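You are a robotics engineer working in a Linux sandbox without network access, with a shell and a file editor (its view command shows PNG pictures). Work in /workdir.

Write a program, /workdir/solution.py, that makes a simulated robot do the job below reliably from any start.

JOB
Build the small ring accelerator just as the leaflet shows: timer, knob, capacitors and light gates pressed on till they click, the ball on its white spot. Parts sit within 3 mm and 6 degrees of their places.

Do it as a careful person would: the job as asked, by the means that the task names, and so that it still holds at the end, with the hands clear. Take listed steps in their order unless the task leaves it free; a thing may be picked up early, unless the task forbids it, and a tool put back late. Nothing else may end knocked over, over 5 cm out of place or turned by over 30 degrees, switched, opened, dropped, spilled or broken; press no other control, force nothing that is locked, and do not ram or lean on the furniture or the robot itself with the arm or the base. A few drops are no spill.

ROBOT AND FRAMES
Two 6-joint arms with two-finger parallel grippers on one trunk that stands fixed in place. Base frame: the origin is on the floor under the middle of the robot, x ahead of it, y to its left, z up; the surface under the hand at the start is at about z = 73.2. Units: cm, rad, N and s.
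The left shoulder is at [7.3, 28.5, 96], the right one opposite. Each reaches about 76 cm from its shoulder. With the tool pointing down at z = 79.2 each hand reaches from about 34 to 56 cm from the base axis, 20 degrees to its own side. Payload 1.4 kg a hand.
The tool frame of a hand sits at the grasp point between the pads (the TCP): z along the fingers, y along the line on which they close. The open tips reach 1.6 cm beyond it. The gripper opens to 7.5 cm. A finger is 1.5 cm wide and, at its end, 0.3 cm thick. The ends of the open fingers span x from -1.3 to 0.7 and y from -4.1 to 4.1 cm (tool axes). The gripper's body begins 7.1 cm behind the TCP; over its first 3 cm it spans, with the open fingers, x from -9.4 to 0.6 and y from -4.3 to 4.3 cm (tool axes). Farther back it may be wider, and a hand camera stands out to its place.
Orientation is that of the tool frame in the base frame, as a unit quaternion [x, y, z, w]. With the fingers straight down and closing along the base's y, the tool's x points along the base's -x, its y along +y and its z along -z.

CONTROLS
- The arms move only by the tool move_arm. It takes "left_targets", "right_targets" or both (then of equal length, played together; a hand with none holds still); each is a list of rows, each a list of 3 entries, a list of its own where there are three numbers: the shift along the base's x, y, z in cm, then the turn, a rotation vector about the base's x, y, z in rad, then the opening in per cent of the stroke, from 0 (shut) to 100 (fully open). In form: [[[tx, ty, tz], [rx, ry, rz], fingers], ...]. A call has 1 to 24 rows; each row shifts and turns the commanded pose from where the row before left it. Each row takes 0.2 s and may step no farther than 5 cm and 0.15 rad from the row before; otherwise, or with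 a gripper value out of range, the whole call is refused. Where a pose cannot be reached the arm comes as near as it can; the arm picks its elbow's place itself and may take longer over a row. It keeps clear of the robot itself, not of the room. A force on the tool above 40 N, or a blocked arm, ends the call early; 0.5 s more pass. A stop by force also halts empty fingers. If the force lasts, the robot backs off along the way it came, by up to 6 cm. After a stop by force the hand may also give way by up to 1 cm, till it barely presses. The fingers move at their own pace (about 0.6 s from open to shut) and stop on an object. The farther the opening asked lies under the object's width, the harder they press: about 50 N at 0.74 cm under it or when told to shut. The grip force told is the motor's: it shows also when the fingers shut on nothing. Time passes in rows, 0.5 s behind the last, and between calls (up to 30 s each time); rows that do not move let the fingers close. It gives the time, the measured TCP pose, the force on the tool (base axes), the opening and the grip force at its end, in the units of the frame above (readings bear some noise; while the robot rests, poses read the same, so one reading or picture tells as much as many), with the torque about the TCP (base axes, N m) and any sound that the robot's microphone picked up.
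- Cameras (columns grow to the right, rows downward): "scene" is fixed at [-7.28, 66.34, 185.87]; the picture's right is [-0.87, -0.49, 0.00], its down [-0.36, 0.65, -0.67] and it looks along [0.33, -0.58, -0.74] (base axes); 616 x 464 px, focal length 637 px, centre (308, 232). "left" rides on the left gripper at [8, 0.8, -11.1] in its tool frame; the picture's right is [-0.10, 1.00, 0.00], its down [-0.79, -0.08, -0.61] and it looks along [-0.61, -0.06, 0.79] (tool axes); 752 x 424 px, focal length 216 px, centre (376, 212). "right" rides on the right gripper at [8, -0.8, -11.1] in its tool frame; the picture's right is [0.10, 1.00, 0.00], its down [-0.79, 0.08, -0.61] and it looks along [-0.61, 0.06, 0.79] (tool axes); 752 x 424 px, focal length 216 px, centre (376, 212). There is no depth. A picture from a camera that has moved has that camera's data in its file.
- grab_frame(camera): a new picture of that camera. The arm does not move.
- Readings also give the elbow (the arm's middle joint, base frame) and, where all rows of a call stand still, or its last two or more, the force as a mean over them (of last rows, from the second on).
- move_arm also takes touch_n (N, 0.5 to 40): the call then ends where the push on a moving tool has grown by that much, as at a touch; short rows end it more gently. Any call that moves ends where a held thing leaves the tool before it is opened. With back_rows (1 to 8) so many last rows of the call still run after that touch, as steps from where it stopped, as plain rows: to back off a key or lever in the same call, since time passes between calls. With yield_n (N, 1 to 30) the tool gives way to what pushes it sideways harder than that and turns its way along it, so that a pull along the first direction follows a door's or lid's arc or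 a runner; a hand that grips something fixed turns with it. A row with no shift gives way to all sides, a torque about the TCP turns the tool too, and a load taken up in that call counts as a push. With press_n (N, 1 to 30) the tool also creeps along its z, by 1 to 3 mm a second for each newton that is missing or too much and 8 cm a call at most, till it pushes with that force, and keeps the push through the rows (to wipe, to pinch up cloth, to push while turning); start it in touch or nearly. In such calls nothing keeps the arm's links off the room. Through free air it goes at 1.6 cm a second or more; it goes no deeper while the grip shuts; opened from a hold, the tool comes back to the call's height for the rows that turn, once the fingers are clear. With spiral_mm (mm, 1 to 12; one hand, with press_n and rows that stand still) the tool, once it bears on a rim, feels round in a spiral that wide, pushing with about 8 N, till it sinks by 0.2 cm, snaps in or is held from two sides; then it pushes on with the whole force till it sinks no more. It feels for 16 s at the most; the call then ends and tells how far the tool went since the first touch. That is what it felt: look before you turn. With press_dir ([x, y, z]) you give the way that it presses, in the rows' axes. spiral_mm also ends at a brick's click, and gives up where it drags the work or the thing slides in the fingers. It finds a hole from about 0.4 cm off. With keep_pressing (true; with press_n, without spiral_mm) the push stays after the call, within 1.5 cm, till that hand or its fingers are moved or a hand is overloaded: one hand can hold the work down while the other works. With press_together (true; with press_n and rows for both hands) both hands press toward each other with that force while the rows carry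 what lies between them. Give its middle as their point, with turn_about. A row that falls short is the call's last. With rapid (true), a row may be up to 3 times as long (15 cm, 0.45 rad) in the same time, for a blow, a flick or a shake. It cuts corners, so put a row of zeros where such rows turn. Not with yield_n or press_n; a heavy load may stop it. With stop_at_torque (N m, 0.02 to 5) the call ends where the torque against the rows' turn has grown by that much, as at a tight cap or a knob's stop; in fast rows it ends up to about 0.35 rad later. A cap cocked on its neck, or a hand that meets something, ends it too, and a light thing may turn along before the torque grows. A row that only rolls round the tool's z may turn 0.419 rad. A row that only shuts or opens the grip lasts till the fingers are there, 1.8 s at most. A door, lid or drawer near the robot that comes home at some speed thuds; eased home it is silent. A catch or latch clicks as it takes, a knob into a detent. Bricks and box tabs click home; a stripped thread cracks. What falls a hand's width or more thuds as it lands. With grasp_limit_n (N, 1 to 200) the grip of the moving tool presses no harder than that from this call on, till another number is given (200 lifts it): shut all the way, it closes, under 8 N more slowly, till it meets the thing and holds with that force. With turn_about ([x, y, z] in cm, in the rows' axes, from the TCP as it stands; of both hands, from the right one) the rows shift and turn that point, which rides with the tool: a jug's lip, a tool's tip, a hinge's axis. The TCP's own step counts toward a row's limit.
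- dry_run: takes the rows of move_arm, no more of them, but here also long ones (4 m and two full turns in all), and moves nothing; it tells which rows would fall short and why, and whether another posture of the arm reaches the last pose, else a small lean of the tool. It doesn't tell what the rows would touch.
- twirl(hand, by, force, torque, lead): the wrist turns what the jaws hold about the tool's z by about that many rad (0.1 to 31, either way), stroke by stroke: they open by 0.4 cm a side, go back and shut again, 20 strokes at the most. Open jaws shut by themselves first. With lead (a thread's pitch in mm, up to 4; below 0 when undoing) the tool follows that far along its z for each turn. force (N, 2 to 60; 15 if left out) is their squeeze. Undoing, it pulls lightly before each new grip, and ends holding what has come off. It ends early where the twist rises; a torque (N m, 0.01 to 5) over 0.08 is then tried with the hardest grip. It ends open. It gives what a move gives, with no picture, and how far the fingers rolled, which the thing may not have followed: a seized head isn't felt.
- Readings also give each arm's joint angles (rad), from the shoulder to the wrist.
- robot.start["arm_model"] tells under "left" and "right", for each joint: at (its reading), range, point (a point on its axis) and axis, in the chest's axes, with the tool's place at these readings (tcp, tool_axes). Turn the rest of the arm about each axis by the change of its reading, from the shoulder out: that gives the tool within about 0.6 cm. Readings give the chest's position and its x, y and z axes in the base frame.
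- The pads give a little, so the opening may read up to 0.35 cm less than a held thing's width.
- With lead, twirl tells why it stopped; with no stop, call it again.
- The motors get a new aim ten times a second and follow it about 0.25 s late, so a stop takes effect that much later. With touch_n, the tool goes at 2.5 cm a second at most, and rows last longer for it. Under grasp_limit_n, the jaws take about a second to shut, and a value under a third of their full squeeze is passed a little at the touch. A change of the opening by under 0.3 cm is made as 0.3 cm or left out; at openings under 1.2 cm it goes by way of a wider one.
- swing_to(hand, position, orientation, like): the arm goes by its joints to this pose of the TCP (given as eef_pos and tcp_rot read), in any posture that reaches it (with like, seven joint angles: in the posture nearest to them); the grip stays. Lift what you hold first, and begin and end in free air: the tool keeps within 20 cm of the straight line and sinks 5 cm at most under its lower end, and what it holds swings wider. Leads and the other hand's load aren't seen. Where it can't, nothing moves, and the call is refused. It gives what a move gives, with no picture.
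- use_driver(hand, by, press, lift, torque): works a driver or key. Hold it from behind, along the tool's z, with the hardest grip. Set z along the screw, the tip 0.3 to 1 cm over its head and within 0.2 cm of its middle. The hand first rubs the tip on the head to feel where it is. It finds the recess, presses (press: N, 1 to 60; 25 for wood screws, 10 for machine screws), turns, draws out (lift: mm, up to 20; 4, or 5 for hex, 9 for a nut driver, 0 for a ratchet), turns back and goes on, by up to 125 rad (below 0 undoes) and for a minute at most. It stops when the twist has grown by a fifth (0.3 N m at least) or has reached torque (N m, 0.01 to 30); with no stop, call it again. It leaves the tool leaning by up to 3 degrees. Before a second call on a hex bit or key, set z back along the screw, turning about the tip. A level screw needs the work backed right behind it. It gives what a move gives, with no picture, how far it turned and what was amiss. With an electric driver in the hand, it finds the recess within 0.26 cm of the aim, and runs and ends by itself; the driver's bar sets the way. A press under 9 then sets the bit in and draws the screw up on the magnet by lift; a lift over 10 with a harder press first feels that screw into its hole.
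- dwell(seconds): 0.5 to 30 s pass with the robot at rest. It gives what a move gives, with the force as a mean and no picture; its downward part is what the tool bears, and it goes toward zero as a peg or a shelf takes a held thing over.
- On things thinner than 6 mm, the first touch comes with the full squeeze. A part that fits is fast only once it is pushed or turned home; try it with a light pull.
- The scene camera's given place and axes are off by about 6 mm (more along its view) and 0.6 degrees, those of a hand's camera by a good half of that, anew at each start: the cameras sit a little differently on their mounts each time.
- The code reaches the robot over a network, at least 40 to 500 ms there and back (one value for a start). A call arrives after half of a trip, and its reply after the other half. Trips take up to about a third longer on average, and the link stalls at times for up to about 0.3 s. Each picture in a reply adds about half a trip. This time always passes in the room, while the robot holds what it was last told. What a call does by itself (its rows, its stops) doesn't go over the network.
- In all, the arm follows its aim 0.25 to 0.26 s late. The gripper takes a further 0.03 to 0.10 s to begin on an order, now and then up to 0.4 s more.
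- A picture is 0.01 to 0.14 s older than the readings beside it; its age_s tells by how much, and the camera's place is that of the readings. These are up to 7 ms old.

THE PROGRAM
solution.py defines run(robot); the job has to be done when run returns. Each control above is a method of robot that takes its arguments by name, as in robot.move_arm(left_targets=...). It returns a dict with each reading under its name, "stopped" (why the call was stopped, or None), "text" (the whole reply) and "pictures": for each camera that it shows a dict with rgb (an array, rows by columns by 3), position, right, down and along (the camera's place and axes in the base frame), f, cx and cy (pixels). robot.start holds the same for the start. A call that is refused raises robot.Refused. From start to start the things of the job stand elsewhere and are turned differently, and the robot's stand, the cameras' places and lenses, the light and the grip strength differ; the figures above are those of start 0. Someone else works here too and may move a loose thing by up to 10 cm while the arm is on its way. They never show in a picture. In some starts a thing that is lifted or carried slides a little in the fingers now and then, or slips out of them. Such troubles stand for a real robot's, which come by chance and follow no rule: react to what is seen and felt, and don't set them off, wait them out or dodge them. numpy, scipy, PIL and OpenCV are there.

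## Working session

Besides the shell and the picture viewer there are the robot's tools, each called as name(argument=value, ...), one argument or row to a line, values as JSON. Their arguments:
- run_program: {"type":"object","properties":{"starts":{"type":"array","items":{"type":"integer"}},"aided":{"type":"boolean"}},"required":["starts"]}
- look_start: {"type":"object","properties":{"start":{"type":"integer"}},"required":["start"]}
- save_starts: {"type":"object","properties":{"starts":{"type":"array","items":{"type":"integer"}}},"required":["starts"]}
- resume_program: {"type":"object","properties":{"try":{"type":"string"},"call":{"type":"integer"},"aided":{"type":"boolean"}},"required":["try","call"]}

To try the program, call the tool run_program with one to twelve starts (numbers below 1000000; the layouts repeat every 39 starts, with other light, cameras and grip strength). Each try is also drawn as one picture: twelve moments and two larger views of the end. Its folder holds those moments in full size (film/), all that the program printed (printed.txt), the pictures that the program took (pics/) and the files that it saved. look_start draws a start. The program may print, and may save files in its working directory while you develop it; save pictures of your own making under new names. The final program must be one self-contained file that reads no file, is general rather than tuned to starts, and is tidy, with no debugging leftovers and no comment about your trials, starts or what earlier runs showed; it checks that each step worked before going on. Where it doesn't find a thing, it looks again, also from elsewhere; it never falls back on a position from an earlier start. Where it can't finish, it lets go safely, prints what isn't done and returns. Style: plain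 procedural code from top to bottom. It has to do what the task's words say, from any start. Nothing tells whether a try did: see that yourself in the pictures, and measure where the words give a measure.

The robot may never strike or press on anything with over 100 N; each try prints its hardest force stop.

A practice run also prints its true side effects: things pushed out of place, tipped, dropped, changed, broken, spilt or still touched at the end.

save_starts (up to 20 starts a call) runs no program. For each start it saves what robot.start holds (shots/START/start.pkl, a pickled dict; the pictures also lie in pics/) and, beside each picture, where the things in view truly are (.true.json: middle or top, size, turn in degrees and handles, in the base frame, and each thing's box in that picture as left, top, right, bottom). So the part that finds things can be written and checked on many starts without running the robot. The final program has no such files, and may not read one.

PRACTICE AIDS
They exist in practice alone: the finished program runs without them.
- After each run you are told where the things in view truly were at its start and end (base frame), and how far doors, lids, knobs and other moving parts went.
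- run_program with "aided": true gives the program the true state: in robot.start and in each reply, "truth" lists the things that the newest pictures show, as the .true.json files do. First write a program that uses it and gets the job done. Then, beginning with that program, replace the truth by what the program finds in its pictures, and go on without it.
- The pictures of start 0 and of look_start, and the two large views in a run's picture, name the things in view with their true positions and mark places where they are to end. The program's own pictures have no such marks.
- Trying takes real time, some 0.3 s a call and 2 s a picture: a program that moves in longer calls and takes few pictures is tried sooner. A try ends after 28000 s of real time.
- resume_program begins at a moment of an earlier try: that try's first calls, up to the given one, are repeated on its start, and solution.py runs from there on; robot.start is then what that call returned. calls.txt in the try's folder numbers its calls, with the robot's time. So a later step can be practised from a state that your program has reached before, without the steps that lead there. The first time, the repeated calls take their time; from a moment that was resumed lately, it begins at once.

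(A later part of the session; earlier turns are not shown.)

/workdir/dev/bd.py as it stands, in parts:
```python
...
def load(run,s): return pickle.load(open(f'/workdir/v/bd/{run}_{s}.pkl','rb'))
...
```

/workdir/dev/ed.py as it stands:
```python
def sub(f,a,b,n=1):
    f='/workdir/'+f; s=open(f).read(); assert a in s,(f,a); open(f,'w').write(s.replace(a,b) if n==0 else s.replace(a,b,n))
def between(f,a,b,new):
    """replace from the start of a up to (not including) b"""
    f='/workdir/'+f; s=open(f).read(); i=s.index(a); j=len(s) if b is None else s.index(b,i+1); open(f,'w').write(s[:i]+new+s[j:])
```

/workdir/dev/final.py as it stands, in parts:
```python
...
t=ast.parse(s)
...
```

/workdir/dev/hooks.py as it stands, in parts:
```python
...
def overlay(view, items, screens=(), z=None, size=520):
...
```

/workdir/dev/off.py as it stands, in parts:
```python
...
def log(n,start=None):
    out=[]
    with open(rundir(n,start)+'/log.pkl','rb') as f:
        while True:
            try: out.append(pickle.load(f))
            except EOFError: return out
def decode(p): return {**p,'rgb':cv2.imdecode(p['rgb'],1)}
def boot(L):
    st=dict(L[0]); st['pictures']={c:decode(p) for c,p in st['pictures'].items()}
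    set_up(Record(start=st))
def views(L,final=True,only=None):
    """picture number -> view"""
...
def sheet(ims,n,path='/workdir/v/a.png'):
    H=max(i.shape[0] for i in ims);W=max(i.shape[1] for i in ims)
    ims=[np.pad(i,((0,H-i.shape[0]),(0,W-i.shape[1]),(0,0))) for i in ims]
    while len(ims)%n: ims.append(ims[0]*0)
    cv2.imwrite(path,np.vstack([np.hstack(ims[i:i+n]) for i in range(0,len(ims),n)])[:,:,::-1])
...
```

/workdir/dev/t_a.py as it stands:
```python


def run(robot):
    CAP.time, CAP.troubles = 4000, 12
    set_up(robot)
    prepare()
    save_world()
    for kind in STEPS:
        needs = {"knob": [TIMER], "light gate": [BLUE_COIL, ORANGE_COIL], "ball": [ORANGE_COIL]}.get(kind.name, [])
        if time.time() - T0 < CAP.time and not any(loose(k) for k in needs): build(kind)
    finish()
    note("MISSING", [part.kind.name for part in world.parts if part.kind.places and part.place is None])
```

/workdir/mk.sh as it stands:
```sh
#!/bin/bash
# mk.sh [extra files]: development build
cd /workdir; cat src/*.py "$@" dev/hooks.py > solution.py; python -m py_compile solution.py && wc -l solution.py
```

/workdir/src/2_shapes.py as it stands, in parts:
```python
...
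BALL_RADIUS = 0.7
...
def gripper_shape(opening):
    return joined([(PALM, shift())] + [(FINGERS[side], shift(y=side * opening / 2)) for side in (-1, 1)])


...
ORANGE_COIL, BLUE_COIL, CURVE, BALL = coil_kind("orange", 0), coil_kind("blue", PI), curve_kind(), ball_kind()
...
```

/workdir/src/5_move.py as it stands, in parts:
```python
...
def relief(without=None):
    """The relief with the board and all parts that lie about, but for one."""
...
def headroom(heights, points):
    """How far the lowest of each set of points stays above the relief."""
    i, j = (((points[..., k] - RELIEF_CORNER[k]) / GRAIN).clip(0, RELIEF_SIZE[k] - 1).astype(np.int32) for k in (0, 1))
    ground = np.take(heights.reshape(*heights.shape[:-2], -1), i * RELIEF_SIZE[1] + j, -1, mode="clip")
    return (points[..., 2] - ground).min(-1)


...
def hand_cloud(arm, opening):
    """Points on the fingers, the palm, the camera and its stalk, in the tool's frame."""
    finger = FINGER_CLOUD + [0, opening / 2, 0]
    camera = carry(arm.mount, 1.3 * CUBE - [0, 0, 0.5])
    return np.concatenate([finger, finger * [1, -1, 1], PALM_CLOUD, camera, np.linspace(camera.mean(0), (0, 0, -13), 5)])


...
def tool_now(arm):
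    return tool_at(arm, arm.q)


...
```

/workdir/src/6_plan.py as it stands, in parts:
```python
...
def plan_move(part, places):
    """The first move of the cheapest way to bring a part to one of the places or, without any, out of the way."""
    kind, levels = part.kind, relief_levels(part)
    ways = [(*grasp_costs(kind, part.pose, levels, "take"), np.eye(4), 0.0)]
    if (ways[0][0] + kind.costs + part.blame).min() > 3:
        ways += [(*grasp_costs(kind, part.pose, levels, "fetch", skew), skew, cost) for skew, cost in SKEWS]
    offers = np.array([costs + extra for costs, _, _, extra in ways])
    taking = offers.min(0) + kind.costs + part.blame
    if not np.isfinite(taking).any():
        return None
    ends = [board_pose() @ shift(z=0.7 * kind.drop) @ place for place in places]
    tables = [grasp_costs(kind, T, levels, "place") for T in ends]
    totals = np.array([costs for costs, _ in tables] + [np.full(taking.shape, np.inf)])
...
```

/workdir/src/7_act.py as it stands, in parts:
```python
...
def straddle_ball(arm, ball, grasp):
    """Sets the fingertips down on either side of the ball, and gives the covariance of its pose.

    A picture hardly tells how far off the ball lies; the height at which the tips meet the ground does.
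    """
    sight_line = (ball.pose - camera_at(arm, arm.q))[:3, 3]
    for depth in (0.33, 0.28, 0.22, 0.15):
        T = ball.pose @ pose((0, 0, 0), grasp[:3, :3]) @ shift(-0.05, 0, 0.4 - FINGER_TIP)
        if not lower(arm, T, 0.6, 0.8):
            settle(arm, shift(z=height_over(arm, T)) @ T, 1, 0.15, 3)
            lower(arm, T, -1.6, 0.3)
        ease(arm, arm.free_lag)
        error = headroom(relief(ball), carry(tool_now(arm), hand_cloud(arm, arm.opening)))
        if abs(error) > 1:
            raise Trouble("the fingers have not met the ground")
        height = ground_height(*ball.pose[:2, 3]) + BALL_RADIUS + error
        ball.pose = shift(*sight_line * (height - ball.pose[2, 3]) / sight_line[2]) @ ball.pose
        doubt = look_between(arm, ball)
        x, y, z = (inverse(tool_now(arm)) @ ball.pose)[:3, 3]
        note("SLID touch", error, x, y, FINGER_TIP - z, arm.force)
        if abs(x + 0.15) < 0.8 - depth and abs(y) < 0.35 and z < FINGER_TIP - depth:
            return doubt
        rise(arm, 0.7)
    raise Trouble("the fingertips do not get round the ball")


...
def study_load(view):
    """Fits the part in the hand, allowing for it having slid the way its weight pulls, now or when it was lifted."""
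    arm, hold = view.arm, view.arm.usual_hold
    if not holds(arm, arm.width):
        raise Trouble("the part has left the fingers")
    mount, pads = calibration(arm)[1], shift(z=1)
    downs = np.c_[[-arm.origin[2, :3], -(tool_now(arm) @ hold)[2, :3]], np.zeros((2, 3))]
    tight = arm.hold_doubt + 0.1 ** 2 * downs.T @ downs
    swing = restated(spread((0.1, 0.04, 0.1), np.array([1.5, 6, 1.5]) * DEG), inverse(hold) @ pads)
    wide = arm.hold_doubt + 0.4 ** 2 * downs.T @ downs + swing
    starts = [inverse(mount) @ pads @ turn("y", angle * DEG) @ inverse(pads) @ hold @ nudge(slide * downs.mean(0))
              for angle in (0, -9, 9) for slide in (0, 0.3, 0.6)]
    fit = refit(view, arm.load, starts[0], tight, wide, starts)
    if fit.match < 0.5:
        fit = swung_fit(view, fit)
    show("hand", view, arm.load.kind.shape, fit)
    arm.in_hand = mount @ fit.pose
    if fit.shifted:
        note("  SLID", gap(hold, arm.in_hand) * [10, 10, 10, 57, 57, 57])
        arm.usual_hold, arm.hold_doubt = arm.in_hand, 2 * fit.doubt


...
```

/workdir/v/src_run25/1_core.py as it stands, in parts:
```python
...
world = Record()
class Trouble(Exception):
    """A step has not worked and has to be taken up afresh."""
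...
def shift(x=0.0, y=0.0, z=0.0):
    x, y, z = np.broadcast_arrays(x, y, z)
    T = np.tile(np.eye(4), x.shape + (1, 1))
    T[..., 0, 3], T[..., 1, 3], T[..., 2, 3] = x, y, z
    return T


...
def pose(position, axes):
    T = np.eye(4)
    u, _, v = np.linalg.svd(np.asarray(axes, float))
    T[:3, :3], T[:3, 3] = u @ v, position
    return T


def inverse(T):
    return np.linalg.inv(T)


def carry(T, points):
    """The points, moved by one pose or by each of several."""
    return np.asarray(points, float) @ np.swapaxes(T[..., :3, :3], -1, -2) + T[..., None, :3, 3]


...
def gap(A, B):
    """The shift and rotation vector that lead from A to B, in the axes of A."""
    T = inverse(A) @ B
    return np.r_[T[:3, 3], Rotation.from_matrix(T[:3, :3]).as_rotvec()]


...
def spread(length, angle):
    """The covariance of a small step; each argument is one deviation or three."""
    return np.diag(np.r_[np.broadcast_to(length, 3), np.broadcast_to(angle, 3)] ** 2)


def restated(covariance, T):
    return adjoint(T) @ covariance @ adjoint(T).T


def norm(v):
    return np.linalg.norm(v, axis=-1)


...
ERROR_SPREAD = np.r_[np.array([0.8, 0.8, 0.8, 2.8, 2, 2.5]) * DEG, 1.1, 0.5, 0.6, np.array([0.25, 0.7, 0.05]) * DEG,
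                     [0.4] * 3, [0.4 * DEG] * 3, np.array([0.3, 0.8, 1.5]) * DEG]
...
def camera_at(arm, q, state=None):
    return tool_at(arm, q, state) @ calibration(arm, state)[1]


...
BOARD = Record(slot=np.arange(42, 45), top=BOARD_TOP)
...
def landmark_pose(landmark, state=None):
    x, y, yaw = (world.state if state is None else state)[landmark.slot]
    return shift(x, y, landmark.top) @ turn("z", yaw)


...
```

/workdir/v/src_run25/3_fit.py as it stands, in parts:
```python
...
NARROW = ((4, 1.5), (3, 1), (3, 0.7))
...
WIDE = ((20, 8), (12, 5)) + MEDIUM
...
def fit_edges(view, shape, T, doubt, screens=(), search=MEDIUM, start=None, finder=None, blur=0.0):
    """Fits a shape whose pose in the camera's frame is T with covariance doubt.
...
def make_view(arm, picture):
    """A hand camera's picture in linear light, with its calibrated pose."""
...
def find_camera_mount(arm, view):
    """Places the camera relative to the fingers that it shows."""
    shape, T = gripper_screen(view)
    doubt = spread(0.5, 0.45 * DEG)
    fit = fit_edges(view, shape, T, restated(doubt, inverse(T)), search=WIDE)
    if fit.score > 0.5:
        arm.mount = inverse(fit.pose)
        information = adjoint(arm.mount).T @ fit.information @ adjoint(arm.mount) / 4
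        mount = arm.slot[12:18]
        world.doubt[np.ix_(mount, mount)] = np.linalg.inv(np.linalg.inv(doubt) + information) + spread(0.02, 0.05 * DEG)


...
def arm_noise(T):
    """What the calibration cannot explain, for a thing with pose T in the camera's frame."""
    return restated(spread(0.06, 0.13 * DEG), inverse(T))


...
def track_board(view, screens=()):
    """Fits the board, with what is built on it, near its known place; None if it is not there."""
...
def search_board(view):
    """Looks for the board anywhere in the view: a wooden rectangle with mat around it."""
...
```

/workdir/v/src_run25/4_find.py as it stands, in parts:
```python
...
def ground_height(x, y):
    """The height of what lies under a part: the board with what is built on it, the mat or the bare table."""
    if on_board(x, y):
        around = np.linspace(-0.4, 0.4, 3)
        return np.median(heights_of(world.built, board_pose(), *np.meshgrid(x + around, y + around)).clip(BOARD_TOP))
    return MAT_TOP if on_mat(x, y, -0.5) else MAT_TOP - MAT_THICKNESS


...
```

```bash
cd /workdir; cat > dev/cb.py <<'E'
from off import *
from scipy.optimize import least_squares
def fits_of(run,s,pics):
    L=log(run,s); boot(L); V=views(L,final=False,only=pics); out=[]
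    keep=S.learn; S.learn=lambda *a:True; S.note=lambda *a:None
    for n,v in V.items():
        world.state=v.state; world.board_known=n>1
        if n==1: world.state=V[2].state; world.board_known=True
        f=search_board(v)
        if f is None:
            f=track_board(v)
        if f is not None: out.append((v,f))
    S.learn=keep
    return L,out
def ba(out,arm,wide=1,free=None):
    x0=out[-1][0].state.copy(); x0[arm.slot]=0
    sig=ERROR_SPREAD*wide
    if free is not None: sig=sig.copy(); sig[free]*=30
    def res(p):
        x=x0.copy(); x[arm.slot]=p[:21]; x[BOARD.slot]=p[21:]
        r=[p[:21]/sig]
        for v,f in out:
            if v.arm is not arm: continue
            N=np.linalg.inv(f.information+np.eye(6)*1e-3)+arm_noise(f.pose)
            T=inverse(camera_at(arm,v.q,x))@landmark_pose(BOARD,x)
            r.append(np.linalg.solve(np.linalg.cholesky(N),gap(T,f.pose)))
        return np.concatenate(r)
    r=least_squares(res,np.r_[np.zeros(21),x0[BOARD.slot]])
    return r.x,(r.fun[21:].reshape(-1,6)**2).sum(1),(r.fun[:21]**2).sum()
if __name__=='__main__':
    run,s=int(sys.argv[1]),int(sys.argv[2])
    L,out=fits_of(run,s,list(range(1,23)))
    U=np.r_[[57.3]*6,1,1,1,[57.3]*3,1,1,1,[57.3]*6]
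    for arm in world.arms:
        print(arm.name,'mount vs stated',gap(arm.stated_mount,arm.mount)*[1,1,1,57,57,57],np.sqrt(np.diag(world.doubt)[arm.slot[12:18]])*[1,1,1,57,57,57])
        print([v.n for v,f in out if v.arm is arm])
        for wide in (1,10):
            x,chi,pr=ba(out,arm,wide); print(wide,'chi',chi.round(1),'prior',pr.round(1)); print('  ',x[:21]*U,x[21:])
    print([ (t['name'],t.get('centre') or t.get('top')) for t in L[0].get('truth',[]) if 'board' in t['name']])
E
cd dev; python cb.py 26 98; python cb.py 26 99
```

```text
left mount vs stated [ 0.45  0.18  0.2  -0.05 -0.25 -0.1 ] [0.08 0.07 0.07 0.3  0.31 0.21]
[9, 10, 11, 12, 13, 14, 15, 16, 17, 18, 19]
1 chi [1.9 0.5 1.4 2.5 4.1 2.1 1.2 6.4 3.5 2.7 0.8] prior 4.3
   [ 0.01  0.35 -0.74 -0.5   0.82  1.13 -0.    0.   -0.4   0.13 -0.69 -0.    0.04  0.31 -0.15  0.08  0.05 -0.01 -0.05 -0.47 -0.21] [ 35.44 -29.01   1.69]
10 chi [2.1 0.6 1.6 3.1 3.9 1.8 1.3 5.8 3.5 2.5 0.5] prior 0.1
   [ 0.02  0.37 -0.78 -0.4   0.8   1.1  -0.   -0.   -0.54  0.16 -0.69 -0.    0.06  0.4  -0.2   0.08  0.04 -0.02 -0.07 -0.56 -0.53] [ 35.43 -29.02   1.69]
right mount vs stated [-0.04  0.52 -1.2  -0.15  0.43 -0.08] [0.1  0.1  0.11 0.38 0.35 0.3 ]
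[1, 2, 3, 4, 5, 6, 7, 8, 20, 21]
1 chi [1.2 2.2 3.7 3.6 3.9 4.2 3.2 2.4 2.9 3.6] prior 20.7
   [ 0.02  0.28  0.12 -1.25  0.96 -0.06 -0.   -0.   -1.07 -0.11 -1.06  0.    0.46  0.52  1.29  0.22 -0.09 -0.22  0.07 -0.43 -0.2 ] [ 35.04 -29.29   1.69]
10 chi [0.6 1.6 3.1 2.7 4.2 3.5 2.9 2.6 3.1 3.6] prior 0.4
   [ 0.03  0.14  1.19 -0.85  0.92 -0.07 -0.    0.   -1.44 -0.15 -1.13  0.    0.47  0.66  1.16  0.24 -0.09 -0.22  0.22 -3.02  0.94] [ 35.05 -29.28   1.69]
[('ring board', [34.6, -29.0, 74.7])]
left mount vs stated [ 0.16  0.05  0.32 -0.01 -0.15  0.05] [0.07 0.07 0.07 0.3  0.28 0.21]
[9, 10, 11, 12, 13, 14, 15, 16, 17, 18, 19]
1 chi [ 1.9  2.1  7.9  6.4  8.6  9.5  3.1  8.   3.   3.  31.7] prior 9.9
   [ 0.05  0.1  -0.16 -0.81 -0.14  1.43 -0.    0.   -0.9   0.23 -1.38 -0.    0.02  0.4  -0.19 -0.06 -0.04 -0.08 -0.17  0.01 -1.38] [ 38.61 -33.99  -1.59]
10 chi [ 1.7  1.7  9.1  6.6  9.4  8.2  2.7  8.4  3.   2.5 28.4] prior 0.3
   [ 0.06  0.04 -1.3  -0.48 -0.16  1.39 -0.    0.   -1.18  0.28 -1.36 -0.    0.04  0.54 -0.24 -0.02 -0.05 -0.09 -0.3   1.9  -4.  ] [ 38.56 -33.97  -1.59]
right mount vs stated [-0.06  0.01  0.29  0.15  0.    0.42] [0.07 0.07 0.07 0.31 0.28 0.22]
[1, 2, 3, 4, 5, 6, 7, 8, 20, 21]
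1 chi [4.3 2.5 2.5 3.3 3.6 0.6 3.1 2.  4.  3.6] prior 3.6
   [ 0.    0.45 -0.14 -0.37 -1.23 -0.28 -0.    0.   -0.24 -0.01 -0.74  0.    0.01  0.12 -0.2   0.02 -0.14 -0.12 -0.24 -0.49 -0.29] [ 38.59 -33.56  -1.57]
10 chi [4.1 2.1 2.9 3.2 3.5 0.6 3.  2.2 3.9 3. ] prior 0.1
   [ 0.    0.58  0.05 -0.27 -1.22 -0.29 -0.    0.   -0.41 -0.01 -0.82  0.    0.01  0.22 -0.29  0.04 -0.15 -0.13 -0.27 -1.07 -0.77] [ 38.6  -33.56  -1.57]
[('ring board', [38.4, -33.8, 74.7])]
```

```bash
cd /workdir; cat > dev/cm.py <<'E'
from off import *
def starts():
    seen={}
    for d in sorted(glob.glob('/workdir/runs/*_start*/log.pkl')):
        s=int(d.split('_start')[1].split('/')[0])
        if s not in seen:
            e=pickle.load(open(d,'rb'))
            if e.get('time_s',0)<0.1 and e.get('pictures') and 'left' in e['pictures']: seen[s]=e
    return seen
if __name__=='__main__':
    E=starts(); rows=[]; ims=[]
    for s,e in sorted(E.items()):
        boot([e])
        for arm in world.arms:
            g=gap(arm.stated_mount,arm.mount); found=arm.mount
            v=make_view(arm,decode(e['pictures'][arm.name]))
            f=fit_edges(v,gripper_shape(v.opening),inverse(found),spread(0.001,0.0001),search=NARROW[2:])
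            rows.append((s,arm.name,g,f.score,f.support))
            if s==98: ims.append(overlay(v,[(gripper_shape(v.opening),inverse(found))]))
    G=np.array([r[2] for r in rows]); print(len(E),G.mean(0)*[1,1,1,57,57,57],G.std(0)*[1,1,1,57,57,57])
    sc=np.array([r[3] for r in rows]); print(np.percentile(sc,[0,5,25,50,75,100]))
    for r in rows:
        if norm(r[2][:3])>0.85 or r[3]<np.percentile(sc,6) or norm(r[2])==0: print(r[0],r[1],r[2]*[1,1,1,57,57,57],round(r[3],2),round(r[4]))
    sheet(ims,1)
E
cd dev; python cm.py
```

```text
Traceback (most recent call last):
  File "/workdir/dev/cm.py", line 11, in <module>
    E=starts(); rows=[]; ims=[]
  File "/workdir/dev/cm.py", line 8, in starts
    if e.get('time_s',0)<0.1 and e.get('pictures') and 'left' in e['pictures']: seen[s]=e
       ^^^^^
AttributeError: 'list' object has no attribute 'get'
```

View /workdir/v/a.png

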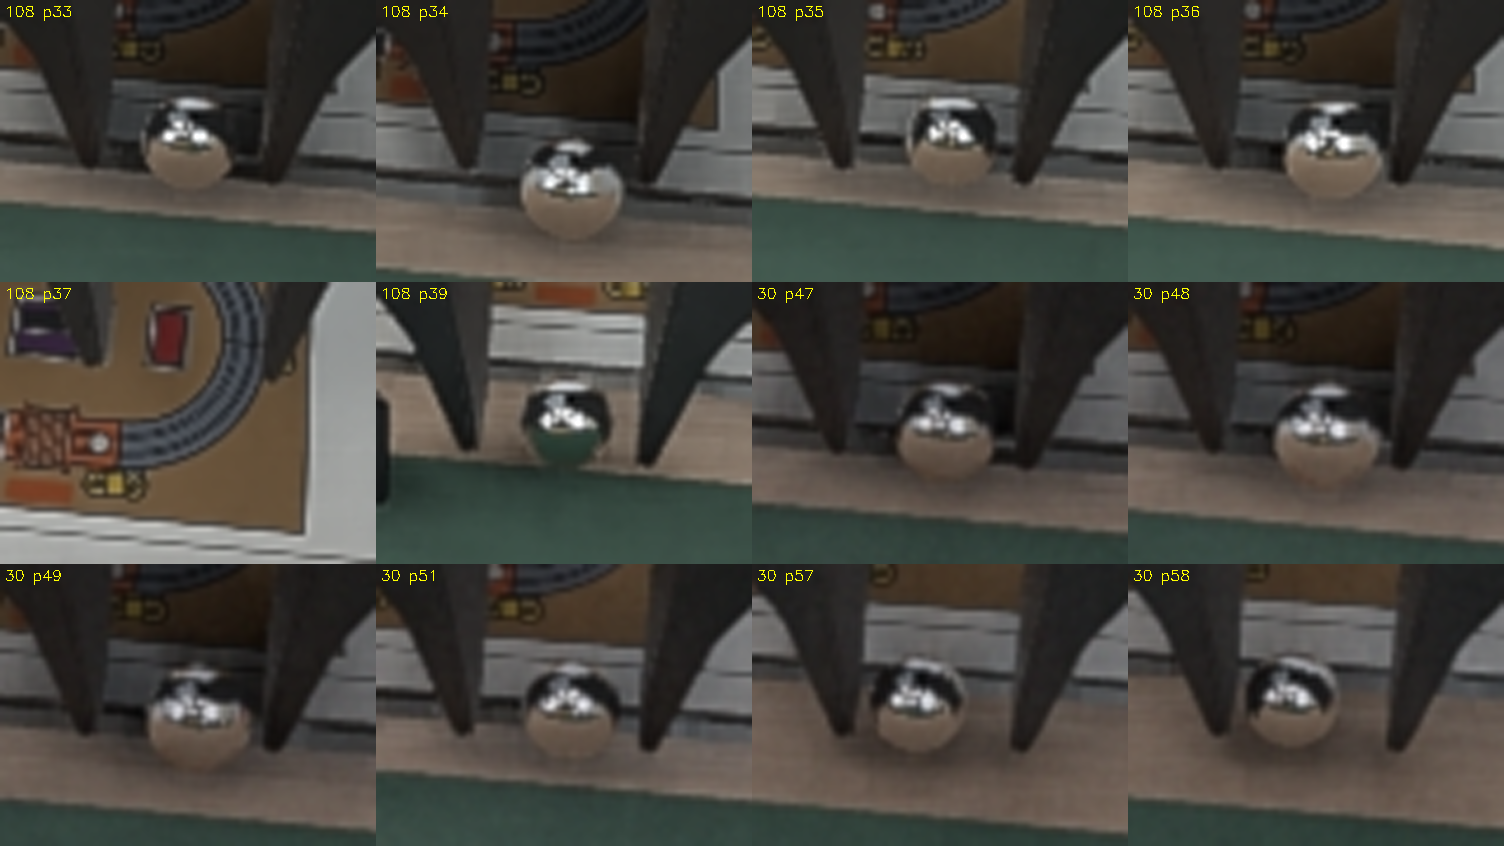

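```bash
cd /workdir/dev; sed -i "s/if e.get('time_s',0)<0.1/if isinstance(e,dict) and e.get('time_s',0)<0.1/" cm.py; python cm.py
```

```text
74 [ 0.03 -0.03  0.07  0.15 -0.01  0.01] [0.24 0.21 0.42 0.17 0.22 0.21]
[0.51 0.76 0.8  0.83 0.86 0.89]
2 right [ 0.32  0.04  1.04  0.42 -0.16  0.01] 0.89 208
10 right [-0.17 -0.37  0.91  0.5  -0.17 -0.09] 0.86 203
19 left [ 0.02 -0.07 -0.4  -0.02  0.17  0.19] 0.74 157
20 left [ 0.15 -0.21 -0.57 -0.08 -0.49  0.32] 0.75 159
21 right [-0.32 -0.22 -0.16  0.2  -0.15  0.2 ] 0.72 154
44 right [ 0.29 -0.18  1.1   0.36  0.32  0.31] 0.88 209
79 left [ 0.07  0.16  0.83  0.24 -0.31 -0.08] 0.76 176
82 right [ 0.06  0.04 -1.1   0.23 -0.19 -0.15] 0.82 168
86 left [ 0.26 -0.17  0.29  0.31  0.06  0.11] 0.76 172
89 right [-0.09  0.15  1.05  0.32  0.23  0.08] 0.82 189
90 right [ 0.36 -0.5  -0.74 -0.02  0.15  0.3 ] 0.87 182
94 right [ 0.12 -0.49  0.64  0.49  0.51 -0.06] 0.53 125
96 right [-0.22 -0.11  0.84  0.43 -0.24 -0.05] 0.75 174
98 right [-0.04  0.52 -1.2  -0.15  0.43 -0.08] 0.51 96
111 left [-0.21  0.04  0.43  0.14 -0.33  0.1 ] 0.75 171
```

View /workdir/v/a.png

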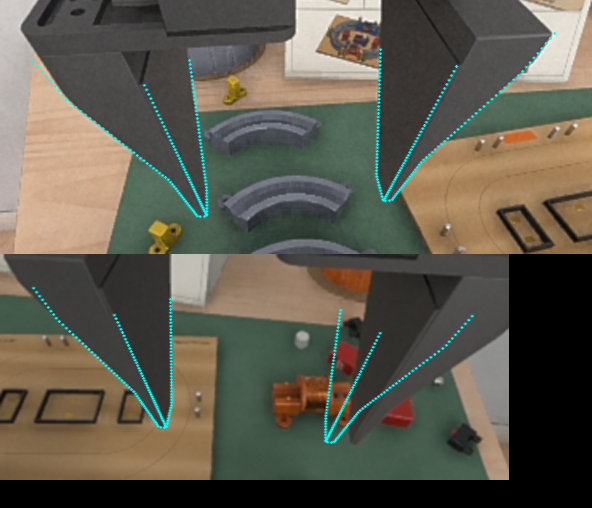

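```bash
cd /workdir; cat > dev/e1.py <<'E'
from ed import *
sub('src/3_fit.py','''    fit = fit_edges(view, shape, T, restated(doubt, inverse(T)), search=WIDE)
    if fit.score > 0.5:
''','''    starts = [shift(*offset) @ T for offset in itertools.product((-0.3, 0.3), (-0.3, 0.3), (-0.8, 0, 0.8))]
    fit = max((fit_edges(view, shape, T, restated(doubt, inverse(T)), (), WIDE, start) for start in [T] + starts), key=lambda f: f.score)
    if fit.score > 0.65:
''')
E
cd dev; python e1.py; cd ..; ./mk.sh dev/t_a.py; cd dev; time python cm.py
```

```text
2731 solution.py
74 [ 0.04 -0.03  0.07  0.16 -0.01  0.01] [0.24 0.21 0.41 0.17 0.22 0.21]
[0.72 0.76 0.8  0.84 0.86 0.89]
2 right [ 0.32  0.04  1.04  0.42 -0.16  0.01] 0.89 208
10 right [-0.17 -0.37  0.91  0.5  -0.17 -0.09] 0.86 203
19 left [ 0.02 -0.07 -0.4  -0.02  0.17  0.19] 0.73 157
20 left [ 0.15 -0.22 -0.57 -0.08 -0.49  0.32] 0.75 159
21 right [-0.32 -0.22 -0.16  0.2  -0.15  0.2 ] 0.72 154
44 right [ 0.29 -0.18  1.1   0.36  0.32  0.31] 0.88 209
79 left [ 0.07  0.16  0.83  0.24 -0.3  -0.09] 0.76 176
82 right [ 0.06  0.04 -1.1   0.23 -0.19 -0.15] 0.82 168
86 left [ 0.26 -0.17  0.29  0.31  0.06  0.11] 0.76 173
89 right [-0.09  0.15  1.05  0.32  0.23  0.08] 0.82 189
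90 right [ 0.36 -0.5  -0.74 -0.02  0.15  0.3 ] 0.87 182
96 right [-0.22 -0.11  0.84  0.43 -0.24 -0.05] 0.75 174
98 right [0.54 0.37 0.82 0.3  0.03 0.11] 0.86 193
111 left [-0.21  0.04  0.43  0.14 -0.33  0.11] 0.75 171
111 right [-0.05 -0.42 -0.05  0.15  0.1  -0.05] 0.77 169
132 right [-0.26 -0.08 -0.13  0.12 -0.01  0.03] 0.76 164
real	0m57.461s
user	0m57.075s
sys	0m0.198s
```

```bash
cd /workdir; cat > dev/e1.py <<'E'
from ed import *
sub('src/7_act.py','''    sight_line = (ball.pose - camera_at(arm, arm.q))[:3, 3]
    for depth''','''    sight_line, errors = (ball.pose - camera_at(arm, arm.q))[:3, 3], []
    for depth''')
sub('src/7_act.py','''        error = headroom(relief(ball), carry(tool_now(arm), hand_cloud(arm, arm.opening)))
        if abs(error) > 1:
            raise Trouble("the fingers have not met the ground")
        height = ground_height(*ball.pose[:2, 3]) + BALL_RADIUS + error
''','''        hand = hand_cloud(arm, arm.opening)
        error = min(z - ground_height(x, y) for x, y, z in carry(tool_now(arm), hand[hand[:, 2] > 1]))
        if abs(error) < 0.7:
            errors.append(error)
        height = ground_height(*ball.pose[:2, 3]) + BALL_RADIUS + np.mean(errors or [0])
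''')
sub('src/7_act.py','''    if fit.match < 0.5:
        fit = swung_fit''','''    if fit.match < 0.5 and arm.load.kind is not BALL:
        fit = swung_fit''')
sub('src/6_plan.py','''    if (ways[0][0] + kind.costs + part.blame).min() > 3:''','''    if kind is not BALL and (ways[0][0] + kind.costs + part.blame).min() > 3:''')
E
cd dev; python e1.py; cd ..; ./mk.sh dev/t_b.py; grep -n "BALL" src/2_shapes.py
```

```text
2774 solution.py
211:BALL_RADIUS = 0.7
324:TRACK_LINE = shift(z=1.92 + BALL_RADIUS) @ np.concatenate([HALF_LAP, turn("z", PI) @ HALF_LAP])
329:    white_spot = shift(3.65, -8, 1.92 + BALL_RADIUS) @ turn("y", 4 * DEG)
333:    kind.widths, kind.costs = np.full(5, 2 * BALL_RADIUS), np.array([0, 1.5, 3, 30, 36])
335:    kind.rests = shift(z=[BALL_RADIUS])
351:ORANGE_COIL, BLUE_COIL, CURVE, BALL = coil_kind("orange", 0), coil_kind("blue", PI), curve_kind(), ball_kind()
365:STEPS = [CAPACITOR, TIMER, KNOB, BLUE_COIL, ORANGE_COIL, CURVE, CLIP, GATE, BALL]
```

run_program(
  starts=[98,30,33,2,14,21,36,94],
  aided=true,
)

```text
start 98: the program ran to its end; ended at 662 s after 601 calls; force stops 0; side effects: none; picture: runs/027_start98/film.png
truly, at the start (base frame, cm): ring board middle [34.6, -29.0, 74.7], turned 97.0 degrees; track curve middle [22.5, -0.3, 74.5], turned 10.0 degrees; track curve middle [31.4, 1.1, 74.5], turned -3.0 degrees; track curve middle [39.0, 1.8, 74.5], turned 2.0 degrees; track curve middle [49.7, 3.9, 74.5], turned 3.0 degrees; orange coil stage middle [38.9, -58.9, 75.6], turned -82.0 degrees; blue coil stage middle [22.7, -56.0, 75.6], turned -70.0 degrees; lock clip middle [20.7, 14.6, 74.9], turned 143.0 degrees; lock clip middle [47.7, 17.5, 74.9], turned -104.0 degrees; lock clip middle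 [35.9, 14.5, 74.9], turned 149.0 degrees; lock clip middle [30.1, 15.9, 74.9], turned -50.0 degrees; lock clip middle [58.3, 7.7, 74.7], turned -49.0 degrees; lock clip middle [53.4, 21.3, 74.8], turned 162.0 degrees; running ball middle [45.4, -76.4, 73.9], turned -148.0 degrees; light gate middle [36.2, -77.6, 73.9], turned -131.0 degrees; light gate middle [54.6, -65.9, 73.9], turned 84.0 degrees
truly, at the end (base frame, cm): ring board middle [34.6, -29.0, 74.7], turned 97.0 degrees; track curve middle [22.5, -0.3, 74.5], turned 10.0 degrees; track curve middle [31.4, 1.1, 74.5], turned -3.0 degrees; track curve middle [39.0, 1.8, 74.5], turned 2.0 degrees; track curve middle [49.7, 3.9, 74.5], turned 3.0 degrees; orange coil stage middle [43.2, -28.0, 76.7], turned 97.0 degrees; blue coil stage middle [22.7, -56.0, 75.6], turned -70.0 degrees; lock clip middle [20.7, 14.6, 74.9], turned 143.0 degrees; lock clip middle [47.7, 17.5, 74.9], turned -104.0 degrees; lock clip middle [35.9, 14.5, 74.9], turned 149.0 degrees; lock clip middle [30.1, 15.9, 74.9], turned -50.0 degrees; lock clip middle [58.3, 7.7, 74.7], turned -49.0 degrees; lock clip middle [53.4, 21.3, 74.8], turned 162.0 degrees; running ball middle [27.1, 10.4, 73.9], turned -23.0 degrees; light gate middle [36.2, -77.6, 73.9], turned -131.0 degrees; light gate middle [54.6, -65.9, 73.9], turned 84.0 degrees

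start 30: the program ran to its end; ended at 648 s after 468 calls; force stops 0; side effects: none; picture: runs/027_start30/film.png
truly, at the start (base frame, cm): ring board middle [44.9, 0.5, 74.7], turned -92.0 degrees; track curve middle [32.1, 28.9, 74.5], turned 18.0 degrees; track curve middle [41.3, 30.5, 74.5], turned -2.0 degrees; track curve middle [51.0, 32.4, 74.5], turned 10.0 degrees; track curve middle [63.5, 30.2, 74.5], turned 29.0 degrees; orange coil stage middle [49.1, -31.7, 75.6], turned 1.0 degrees; blue coil stage middle [37.0, -37.1, 75.6], turned 169.0 degrees; lock clip middle [37.2, 42.6, 74.9], turned -107.0 degrees; lock clip middle [31.6, 44.0, 74.9], turned -46.0 degrees; lock clip middle [49.3, 48.5, 74.9], turned -157.0 degrees; lock clip middle [55.0, 48.5, 74.9], turned -135.0 degrees; lock clip middle [31.5, 50.4, 74.9], turned 40.0 degrees; lock clip middle [61.1, 47.0, 74.9], turned 163.0 degrees; light gate middle [44.9, -25.2, 73.9], turned -9.0 degrees; light gate middle [64.0, -9.9, 73.9], turned 28.0 degrees; film capacitor middle [48.7, -49.7, 74.3], turned -90.0 degrees
truly, at the end (base frame, cm): ring board middle [44.9, 0.5, 74.7], turned -92.0 degrees; track curve middle [32.1, 28.9, 74.5], turned 18.0 degrees; track curve middle [41.3, 30.5, 74.5], turned -2.0 degrees; track curve middle [51.0, 32.4, 74.5], turned 10.0 degrees; track curve middle [63.5, 30.2, 74.5], turned 29.0 degrees; orange coil stage middle [36.3, 0.9, 76.7], turned -92.0 degrees; blue coil stage middle [37.0, -37.1, 75.6], turned 169.0 degrees; lock clip middle [37.2, 42.6, 74.9], turned -107.0 degrees; lock clip middle [31.6, 44.0, 74.9], turned -46.0 degrees; lock clip middle [49.3, 48.5, 74.9], turned -157.0 degrees; lock clip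 middle [55.0, 48.5, 74.9], turned -135.0 degrees; lock clip middle [61.1, 47.0, 74.9], turned 163.0 degrees; running ball middle [67.6, 4.7, 73.7], turned -79.0 degrees; light gate middle [44.9, -25.2, 73.9], turned -9.0 degrees; light gate middle [64.0, -9.9, 73.9], turned 28.0 degrees; film capacitor middle [48.7, -49.7, 74.3], turned -90.0 degrees

start 33: the program ran to its end; ended at 966 s after 649 calls; force stops 0; side effects: sr ball on the floor; picture: runs/027_start33/film.png
truly, at the start (base frame, cm): ring board middle [37.1, -29.6, 74.7], turned 87.0 degrees; track curve middle [42.7, 17.7, 74.5], turned 2.0 degrees; track curve middle [30.4, 1.2, 74.5], turned -15.0 degrees; track curve middle [43.9, -1.7, 74.5], turned -14.0 degrees; track curve middle [53.2, 2.4, 74.5], turned -3.0 degrees; orange coil stage middle [26.9, -56.8, 75.6], turned -101.0 degrees; blue coil stage middle [36.7, -68.7, 75.6], turned 22.0 degrees; lock clip middle [29.3, 12.5, 74.9], turned 156.0 degrees; lock clip middle [35.2, 19.4, 74.9], turned -23.0 degrees; lock clip middle [54.2, 20.9, 74.8], turned 176.0 degrees; lock clip middle [22.5, 6.4, 74.9], turned -102.0 degrees; lock clip middle [60.1, 17.8, 74.9], turned 3.0 degrees; lock clip middle [61.0, 2.0, 74.8], turned 109.0 degrees; light gate middle [56.6, -49.0, 73.9], turned -134.0 degrees; light gate middle [51.0, -58.1, 73.9], turned -140.0 degrees; film capacitor middle [43.4, -77.4, 74.3], turned -111.0 degrees
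truly, at the end (base frame, cm): ring board middle [37.1, -29.6, 74.7], turned 87.0 degrees; track curve middle [42.7, 17.7, 74.5], turned 2.0 degrees; track curve middle [30.4, 1.2, 74.5], turned -15.0 degrees; track curve middle [43.9, -1.7, 74.5], turned -14.0 degrees; track curve middle [53.2, 2.4, 74.5], turned -3.0 degrees; orange coil stage middle [45.8, -30.0, 76.7], turned 86.0 degrees; blue coil stage middle [36.7, -68.7, 75.6], turned 22.0 degrees; lock clip middle [29.3, 12.5, 74.9], turned 156.0 degrees; lock clip middle [35.2, 19.4, 74.9], turned -23.0 degrees; lock clip middle [54.2, 20.9, 74.8], turned 176.0 degrees; lock clip middle [22.5, 6.4, 74.9], turned -102.0 degrees; lock clip middle [60.1, 17.8, 74.9], turned 3.0 degrees; lock clip middle [61.0, 2.0, 74.8], turned 109.0 degrees; light gate middle [56.6, -49.0, 73.9], turned -134.0 degrees; light gate middle [51.0, -58.1, 73.9], turned -140.0 degrees; film capacitor middle [43.4, -77.4, 74.3], turned -111.0 degrees

start 2: the program ran to its end; ended at 482 s after 415 calls; force stops 0; side effects: none; picture: runs/027_start2/film.png
truly, at the start (base frame, cm): ring board middle [41.9, -13.5, 74.7], turned 179.0 degrees; track curve middle [28.1, 10.1, 74.5], turned -172.0 degrees; track curve middle [37.4, 12.5, 74.5], turned 2.0 degrees; track curve middle [45.3, 15.3, 74.5], turned 1.0 degrees; track curve middle [52.9, 14.1, 74.5], turned 2.0 degrees; orange coil stage middle [35.8, -44.8, 75.6], turned -103.0 degrees; blue coil stage middle [52.3, -33.0, 75.6], turned -155.0 degrees; lock clip middle [23.9, 22.9, 74.9], turned -100.0 degrees; lock clip middle [61.6, 29.4, 74.8], turned 53.0 degrees; lock clip middle [63.2, 8.5, 74.7], turned 102.0 degrees; lock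 clip middle [46.8, 29.5, 74.9], turned 148.0 degrees; lock clip middle [35.2, 28.0, 74.9], turned 11.0 degrees; lock clip middle [26.9, 30.4, 74.9], turned 174.0 degrees; running ball middle [62.0, -59.2, 73.7], turned 102.0 degrees; light gate middle [29.2, -33.1, 73.9], turned -68.0 degrees; light gate middle [31.5, -63.4, 73.9], turned 72.0 degrees
truly, at the end (base frame, cm): ring board middle [41.9, -13.6, 74.7], turned 179.0 degrees; track curve middle [28.1, 10.1, 74.5], turned -172.0 degrees; track curve middle [37.4, 12.5, 74.5], turned 2.0 degrees; track curve middle [52.8, 14.1, 74.5], turned 1.0 degrees; orange coil stage middle [42.1, -4.8, 76.7], turned 179.0 degrees; blue coil stage middle [52.3, -33.0, 75.6], turned -155.0 degrees; lock clip middle [23.9, 22.9, 74.9], turned -100.0 degrees; lock clip middle [61.6, 29.4, 74.8], turned 53.0 degrees; lock clip middle [63.2, 8.5, 74.7], turned 102.0 degrees; lock clip middle [35.2, 28.0, 74.9], turned 11.0 degrees; lock clip middle [26.9, 30.4, 74.9], turned 174.0 degrees; running ball middle [20.7, -25.2, 73.7], turned -23.0 degrees; light gate middle [29.2, -33.1, 73.9], turned -68.0 degrees; light gate middle [31.5, -63.4, 73.9], turned 72.0 degrees; film capacitor middle [39.3, -58.1, 74.3], turned 70.0 degrees; film capacitor middle [59.7, -53.3, 74.3], turned -39.0 degrees

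start 14: the program ran to its end; ended at 486 s after 394 calls; force stops 0; side effects: none; picture: runs/027_start14/film.png
truly, at the start (base frame, cm): ring board middle [38.0, -26.5, 74.7], turned -90.0 degrees; track curve middle [27.9, 3.1, 74.5], turned -6.0 degrees; track curve middle [36.7, 3.5, 74.5], turned -2.0 degrees; track curve middle [44.6, 0.5, 74.5], turned 2.0 degrees; track curve middle [54.9, 4.0, 74.5], turned 2.0 degrees; orange coil stage middle [38.7, -54.7, 75.6], turned -77.0 degrees; blue coil stage middle [28.8, -52.4, 75.6], turned -86.0 degrees; lock clip middle [24.0, 14.9, 74.9], turned -3.0 degrees; lock clip middle [41.2, 15.0, 74.9], turned -146.0 degrees; lock clip middle [57.4, 26.7, 74.7], turned 78.0 degrees; lock clip middle [63.3, 4.3, 74.7], turned -33.0 degrees; lock clip middle [63.7, -1.2, 74.7], turned -106.0 degrees; lock clip middle [48.0, 19.0, 74.9], turned 4.0 degrees; running ball middle [47.6, -80.1, 73.7], turned -104.0 degrees; light gate middle [40.2, -73.8, 73.9], turned 54.0 degrees; light gate middle [57.8, -64.7, 73.9], turned 148.0 degrees
truly, at the end (base frame, cm): ring board middle [38.1, -26.5, 74.7], turned -90.0 degrees; track curve middle [27.9, 3.1, 74.5], turned -6.0 degrees; track curve middle [36.7, 3.5, 74.5], turned -2.0 degrees; track curve middle [44.6, 0.5, 74.5], turned 2.0 degrees; track curve middle [54.9, 4.0, 74.5], turned 2.0 degrees; orange coil stage middle [29.4, -26.5, 76.7], turned -90.0 degrees; blue coil stage middle [28.8, -52.4, 75.6], turned -86.0 degrees; lock clip middle [24.0, 14.9, 74.9], turned -3.0 degrees; lock clip middle [41.2, 15.0, 74.9], turned -146.0 degrees; lock clip middle [57.4, 26.7, 74.7], turned 78.0 degrees; lock clip middle [63.3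, 4.3, 74.7], turned -33.0 degrees; lock clip middle [63.7, -1.2, 74.7], turned -106.0 degrees; lock clip middle [48.0, 19.0, 74.9], turned 4.0 degrees; light gate middle [40.2, -73.8, 73.9], turned 54.0 degrees; light gate middle [57.8, -64.7, 73.9], turned 148.0 degrees; film capacitor middle [28.8, -67.1, 74.3], turned 61.0 degrees

start 21: the program ran to its end; ended at 766 s after 613 calls; force stops 0; side effects: none; picture: runs/027_start21/film.png
truly, at the start (base frame, cm): ring board middle [38.4, -33.8, 74.7], turned -91.0 degrees; track curve middle [21.6, -5.1, 74.5], turned 158.0 degrees; track curve middle [31.0, -6.3, 74.5], turned 1.0 degrees; track curve middle [44.3, 1.4, 74.5], turned 12.0 degrees; track curve middle [55.3, -2.7, 74.5], turned 1.0 degrees; orange coil stage middle [39.0, -63.5, 75.6], turned -177.0 degrees; blue coil stage middle [23.3, -59.0, 75.6], turned 76.0 degrees; lock clip middle [33.8, 14.6, 74.9], turned 124.0 degrees; lock clip middle [39.4, 16.7, 74.8], turned 71.0 degrees; lock clip middle [42.1, -11.1, 74.9], turned 157.0 degrees; lock clip middle [52.2, 15.4, 74.9], turned -50.0 degrees; lock clip middle [35.9, 6.5, 74.9], turned 113.0 degrees; lock clip middle [25.8, 9.0, 74.9], turned 6.0 degrees; running ball middle [57.7, -74.5, 73.7], turned -59.0 degrees; light gate middle [26.5, -73.8, 73.9], turned -29.0 degrees; light gate middle [29.8, -80.3, 73.9], turned -105.0 degrees
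truly, at the end (base frame, cm): ring board middle [38.4, -33.8, 74.7], turned -91.0 degrees; track curve middle [21.6, -5.1, 74.5], turned 158.0 degrees; track curve middle [31.0, -6.3, 74.5], turned 1.0 degrees; track curve middle [44.3, 1.4, 74.5], turned 12.0 degrees; track curve middle [55.3, -2.7, 74.5], turned 1.0 degrees; orange coil stage middle [29.7, -33.8, 76.7], turned -91.0 degrees; blue coil stage middle [23.3, -59.0, 75.6], turned 76.0 degrees; lock clip middle [33.8, 14.6, 74.9], turned 124.0 degrees; lock clip middle [39.4, 16.7, 74.8], turned 71.0 degrees; lock clip middle [42.1, -11.1, 74.9], turned 157.0 degrees; lock clip middle [52.2, 15.4, 74.9], turned -50.0 degrees; lock clip middle [35.9, 6.5, 74.9], turned 113.0 degrees; lock clip middle [25.8, 9.0, 74.9], turned 6.0 degrees; light gate middle [26.5, -73.8, 73.9], turned -29.0 degrees; light gate middle [29.8, -80.3, 73.9], turned -105.0 degrees; film capacitor middle [41.1, -55.5, 74.3], turned -90.0 degrees

start 36: the program ran to its end; ended at 671 s after 518 calls; force stops 0; side effects: none; picture: runs/027_start36/film.png
truly, at the start (base frame, cm): ring board middle [37.3, -19.6, 74.7], turned -86.0 degrees; track curve middle [20.7, 9.2, 74.5], turned 5.0 degrees; track curve middle [29.7, 12.5, 74.5], turned -6.0 degrees; track curve middle [39.2, 13.1, 74.5], turned 6.0 degrees; track curve middle [52.9, 13.3, 74.5], turned -47.0 degrees; orange coil stage middle [23.7, -49.9, 75.6], turned -77.0 degrees; blue coil stage middle [46.7, -47.8, 75.6], turned -93.0 degrees; lock clip middle [30.9, 31.9, 74.7], turned 20.0 degrees; lock clip middle [19.4, -10.6, 74.9], turned 38.0 degrees; lock clip middle [21.0, 24.0, 74.9], turned -67.0 degrees; lock clip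 middle [26.6, 24.2, 74.9], turned -67.0 degrees; lock clip middle [55.2, 28.9, 74.9], turned 34.0 degrees; lock clip middle [36.4, 33.8, 74.7], turned -84.0 degrees; running ball middle [57.2, -49.8, 73.7], turned -175.0 degrees; light gate middle [55.9, -56.1, 73.9], turned 2.0 degrees; light gate middle [41.1, -62.4, 73.9], turned 99.0 degrees
truly, at the end (base frame, cm): ring board middle [37.3, -19.5, 74.7], turned -86.0 degrees; track curve middle [20.7, 9.2, 74.5], turned 5.0 degrees; track curve middle [29.7, 12.5, 74.5], turned -6.0 degrees; track curve middle [39.2, 13.1, 74.5], turned 6.0 degrees; track curve middle [52.9, 13.3, 74.5], turned -47.0 degrees; orange coil stage middle [28.6, -20.2, 76.7], turned -87.0 degrees; blue coil stage middle [46.7, -47.8, 75.6], turned -93.0 degrees; lock clip middle [30.9, 31.9, 74.7], turned 20.0 degrees; lock clip middle [19.4, -10.6, 74.9], turned 38.0 degrees; lock clip middle [21.0, 24.0, 74.9], turned -67.0 degrees; lock clip middle [26.6, 24.2, 74.9], turned -67.0 degrees; lock clip middle [55.2, 28.9, 74.9], turned 34.0 degrees; lock clip middle [36.4, 33.8, 74.7], turned -84.0 degrees; light gate middle [55.9, -56.1, 73.9], turned 2.0 degrees; light gate middle [41.1, -62.4, 73.9], turned 99.0 degrees; film capacitor middle [37.7, -55.0, 74.3], turned 50.0 degrees

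start 94: the program ran to its end; ended at 571 s after 469 calls; force stops 0; side effects: none; picture: runs/027_start94/film.png
truly, at the start (base frame, cm): ring board middle [45.6, 6.4, 74.7], turned 0.0 degrees; track curve middle [30.5, 30.7, 74.5], turned 6.0 degrees; track curve middle [40.4, 39.6, 74.5], turned 1.0 degrees; track curve middle [48.1, 38.6, 74.5], turned 5.0 degrees; track curve middle [61.0, 42.8, 74.5], turned 172.0 degrees; orange coil stage middle [48.3, -36.1, 75.6], turned 157.0 degrees; blue coil stage middle [41.8, -15.0, 75.6], turned -118.0 degrees; lock clip middle [52.8, 25.9, 74.9], turned 174.0 degrees; lock clip middle [41.0, 24.7, 74.9], turned -99.0 degrees; lock clip middle [67.9, 55.2, 74.7], turned 44.0 degrees; lock clip middle [52.3, 54.6, 74.9], turned 109.0 degrees; lock clip middle [45.3, 59.2, 74.9], turned -175.0 degrees; lock clip middle [33.2, 42.2, 74.9], turned 80.0 degrees; running ball middle [53.2, -27.5, 73.9], turned 164.0 degrees; light gate middle [64.1, -15.4, 73.9], turned -167.0 degrees; light gate middle [62.3, -25.6, 73.9], turned 136.0 degrees
truly, at the end (base frame, cm): ring board middle [45.6, 6.4, 74.7], turned 0.0 degrees; track curve middle [30.5, 30.7, 74.5], turned 6.0 degrees; track curve middle [40.4, 39.6, 74.5], turned 1.0 degrees; track curve middle [48.1, 38.6, 74.5], turned 5.0 degrees; track curve middle [61.0, 42.8, 74.5], turned 172.0 degrees; orange coil stage middle [45.7, -2.3, 76.7], turned 0.0 degrees; blue coil stage middle [41.0, -14.6, 75.6], turned -114.0 degrees; lock clip middle [52.8, 25.9, 74.9], turned 174.0 degrees; lock clip middle [41.0, 24.7, 74.9], turned -99.0 degrees; lock clip middle [67.9, 55.2, 74.7], turned 44.0 degrees; lock clip middle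 [52.3, 54.6, 74.9], turned 109.0 degrees; lock clip middle [45.3, 59.2, 74.9], turned -175.0 degrees; lock clip middle [33.2, 42.2, 74.9], turned 80.0 degrees; running ball middle [62.2, -41.1, 73.7], turned -145.0 degrees; light gate middle [64.1, -15.4, 73.9], turned -167.0 degrees; light gate middle [62.3, -25.6, 73.9], turned 136.0 degrees
```

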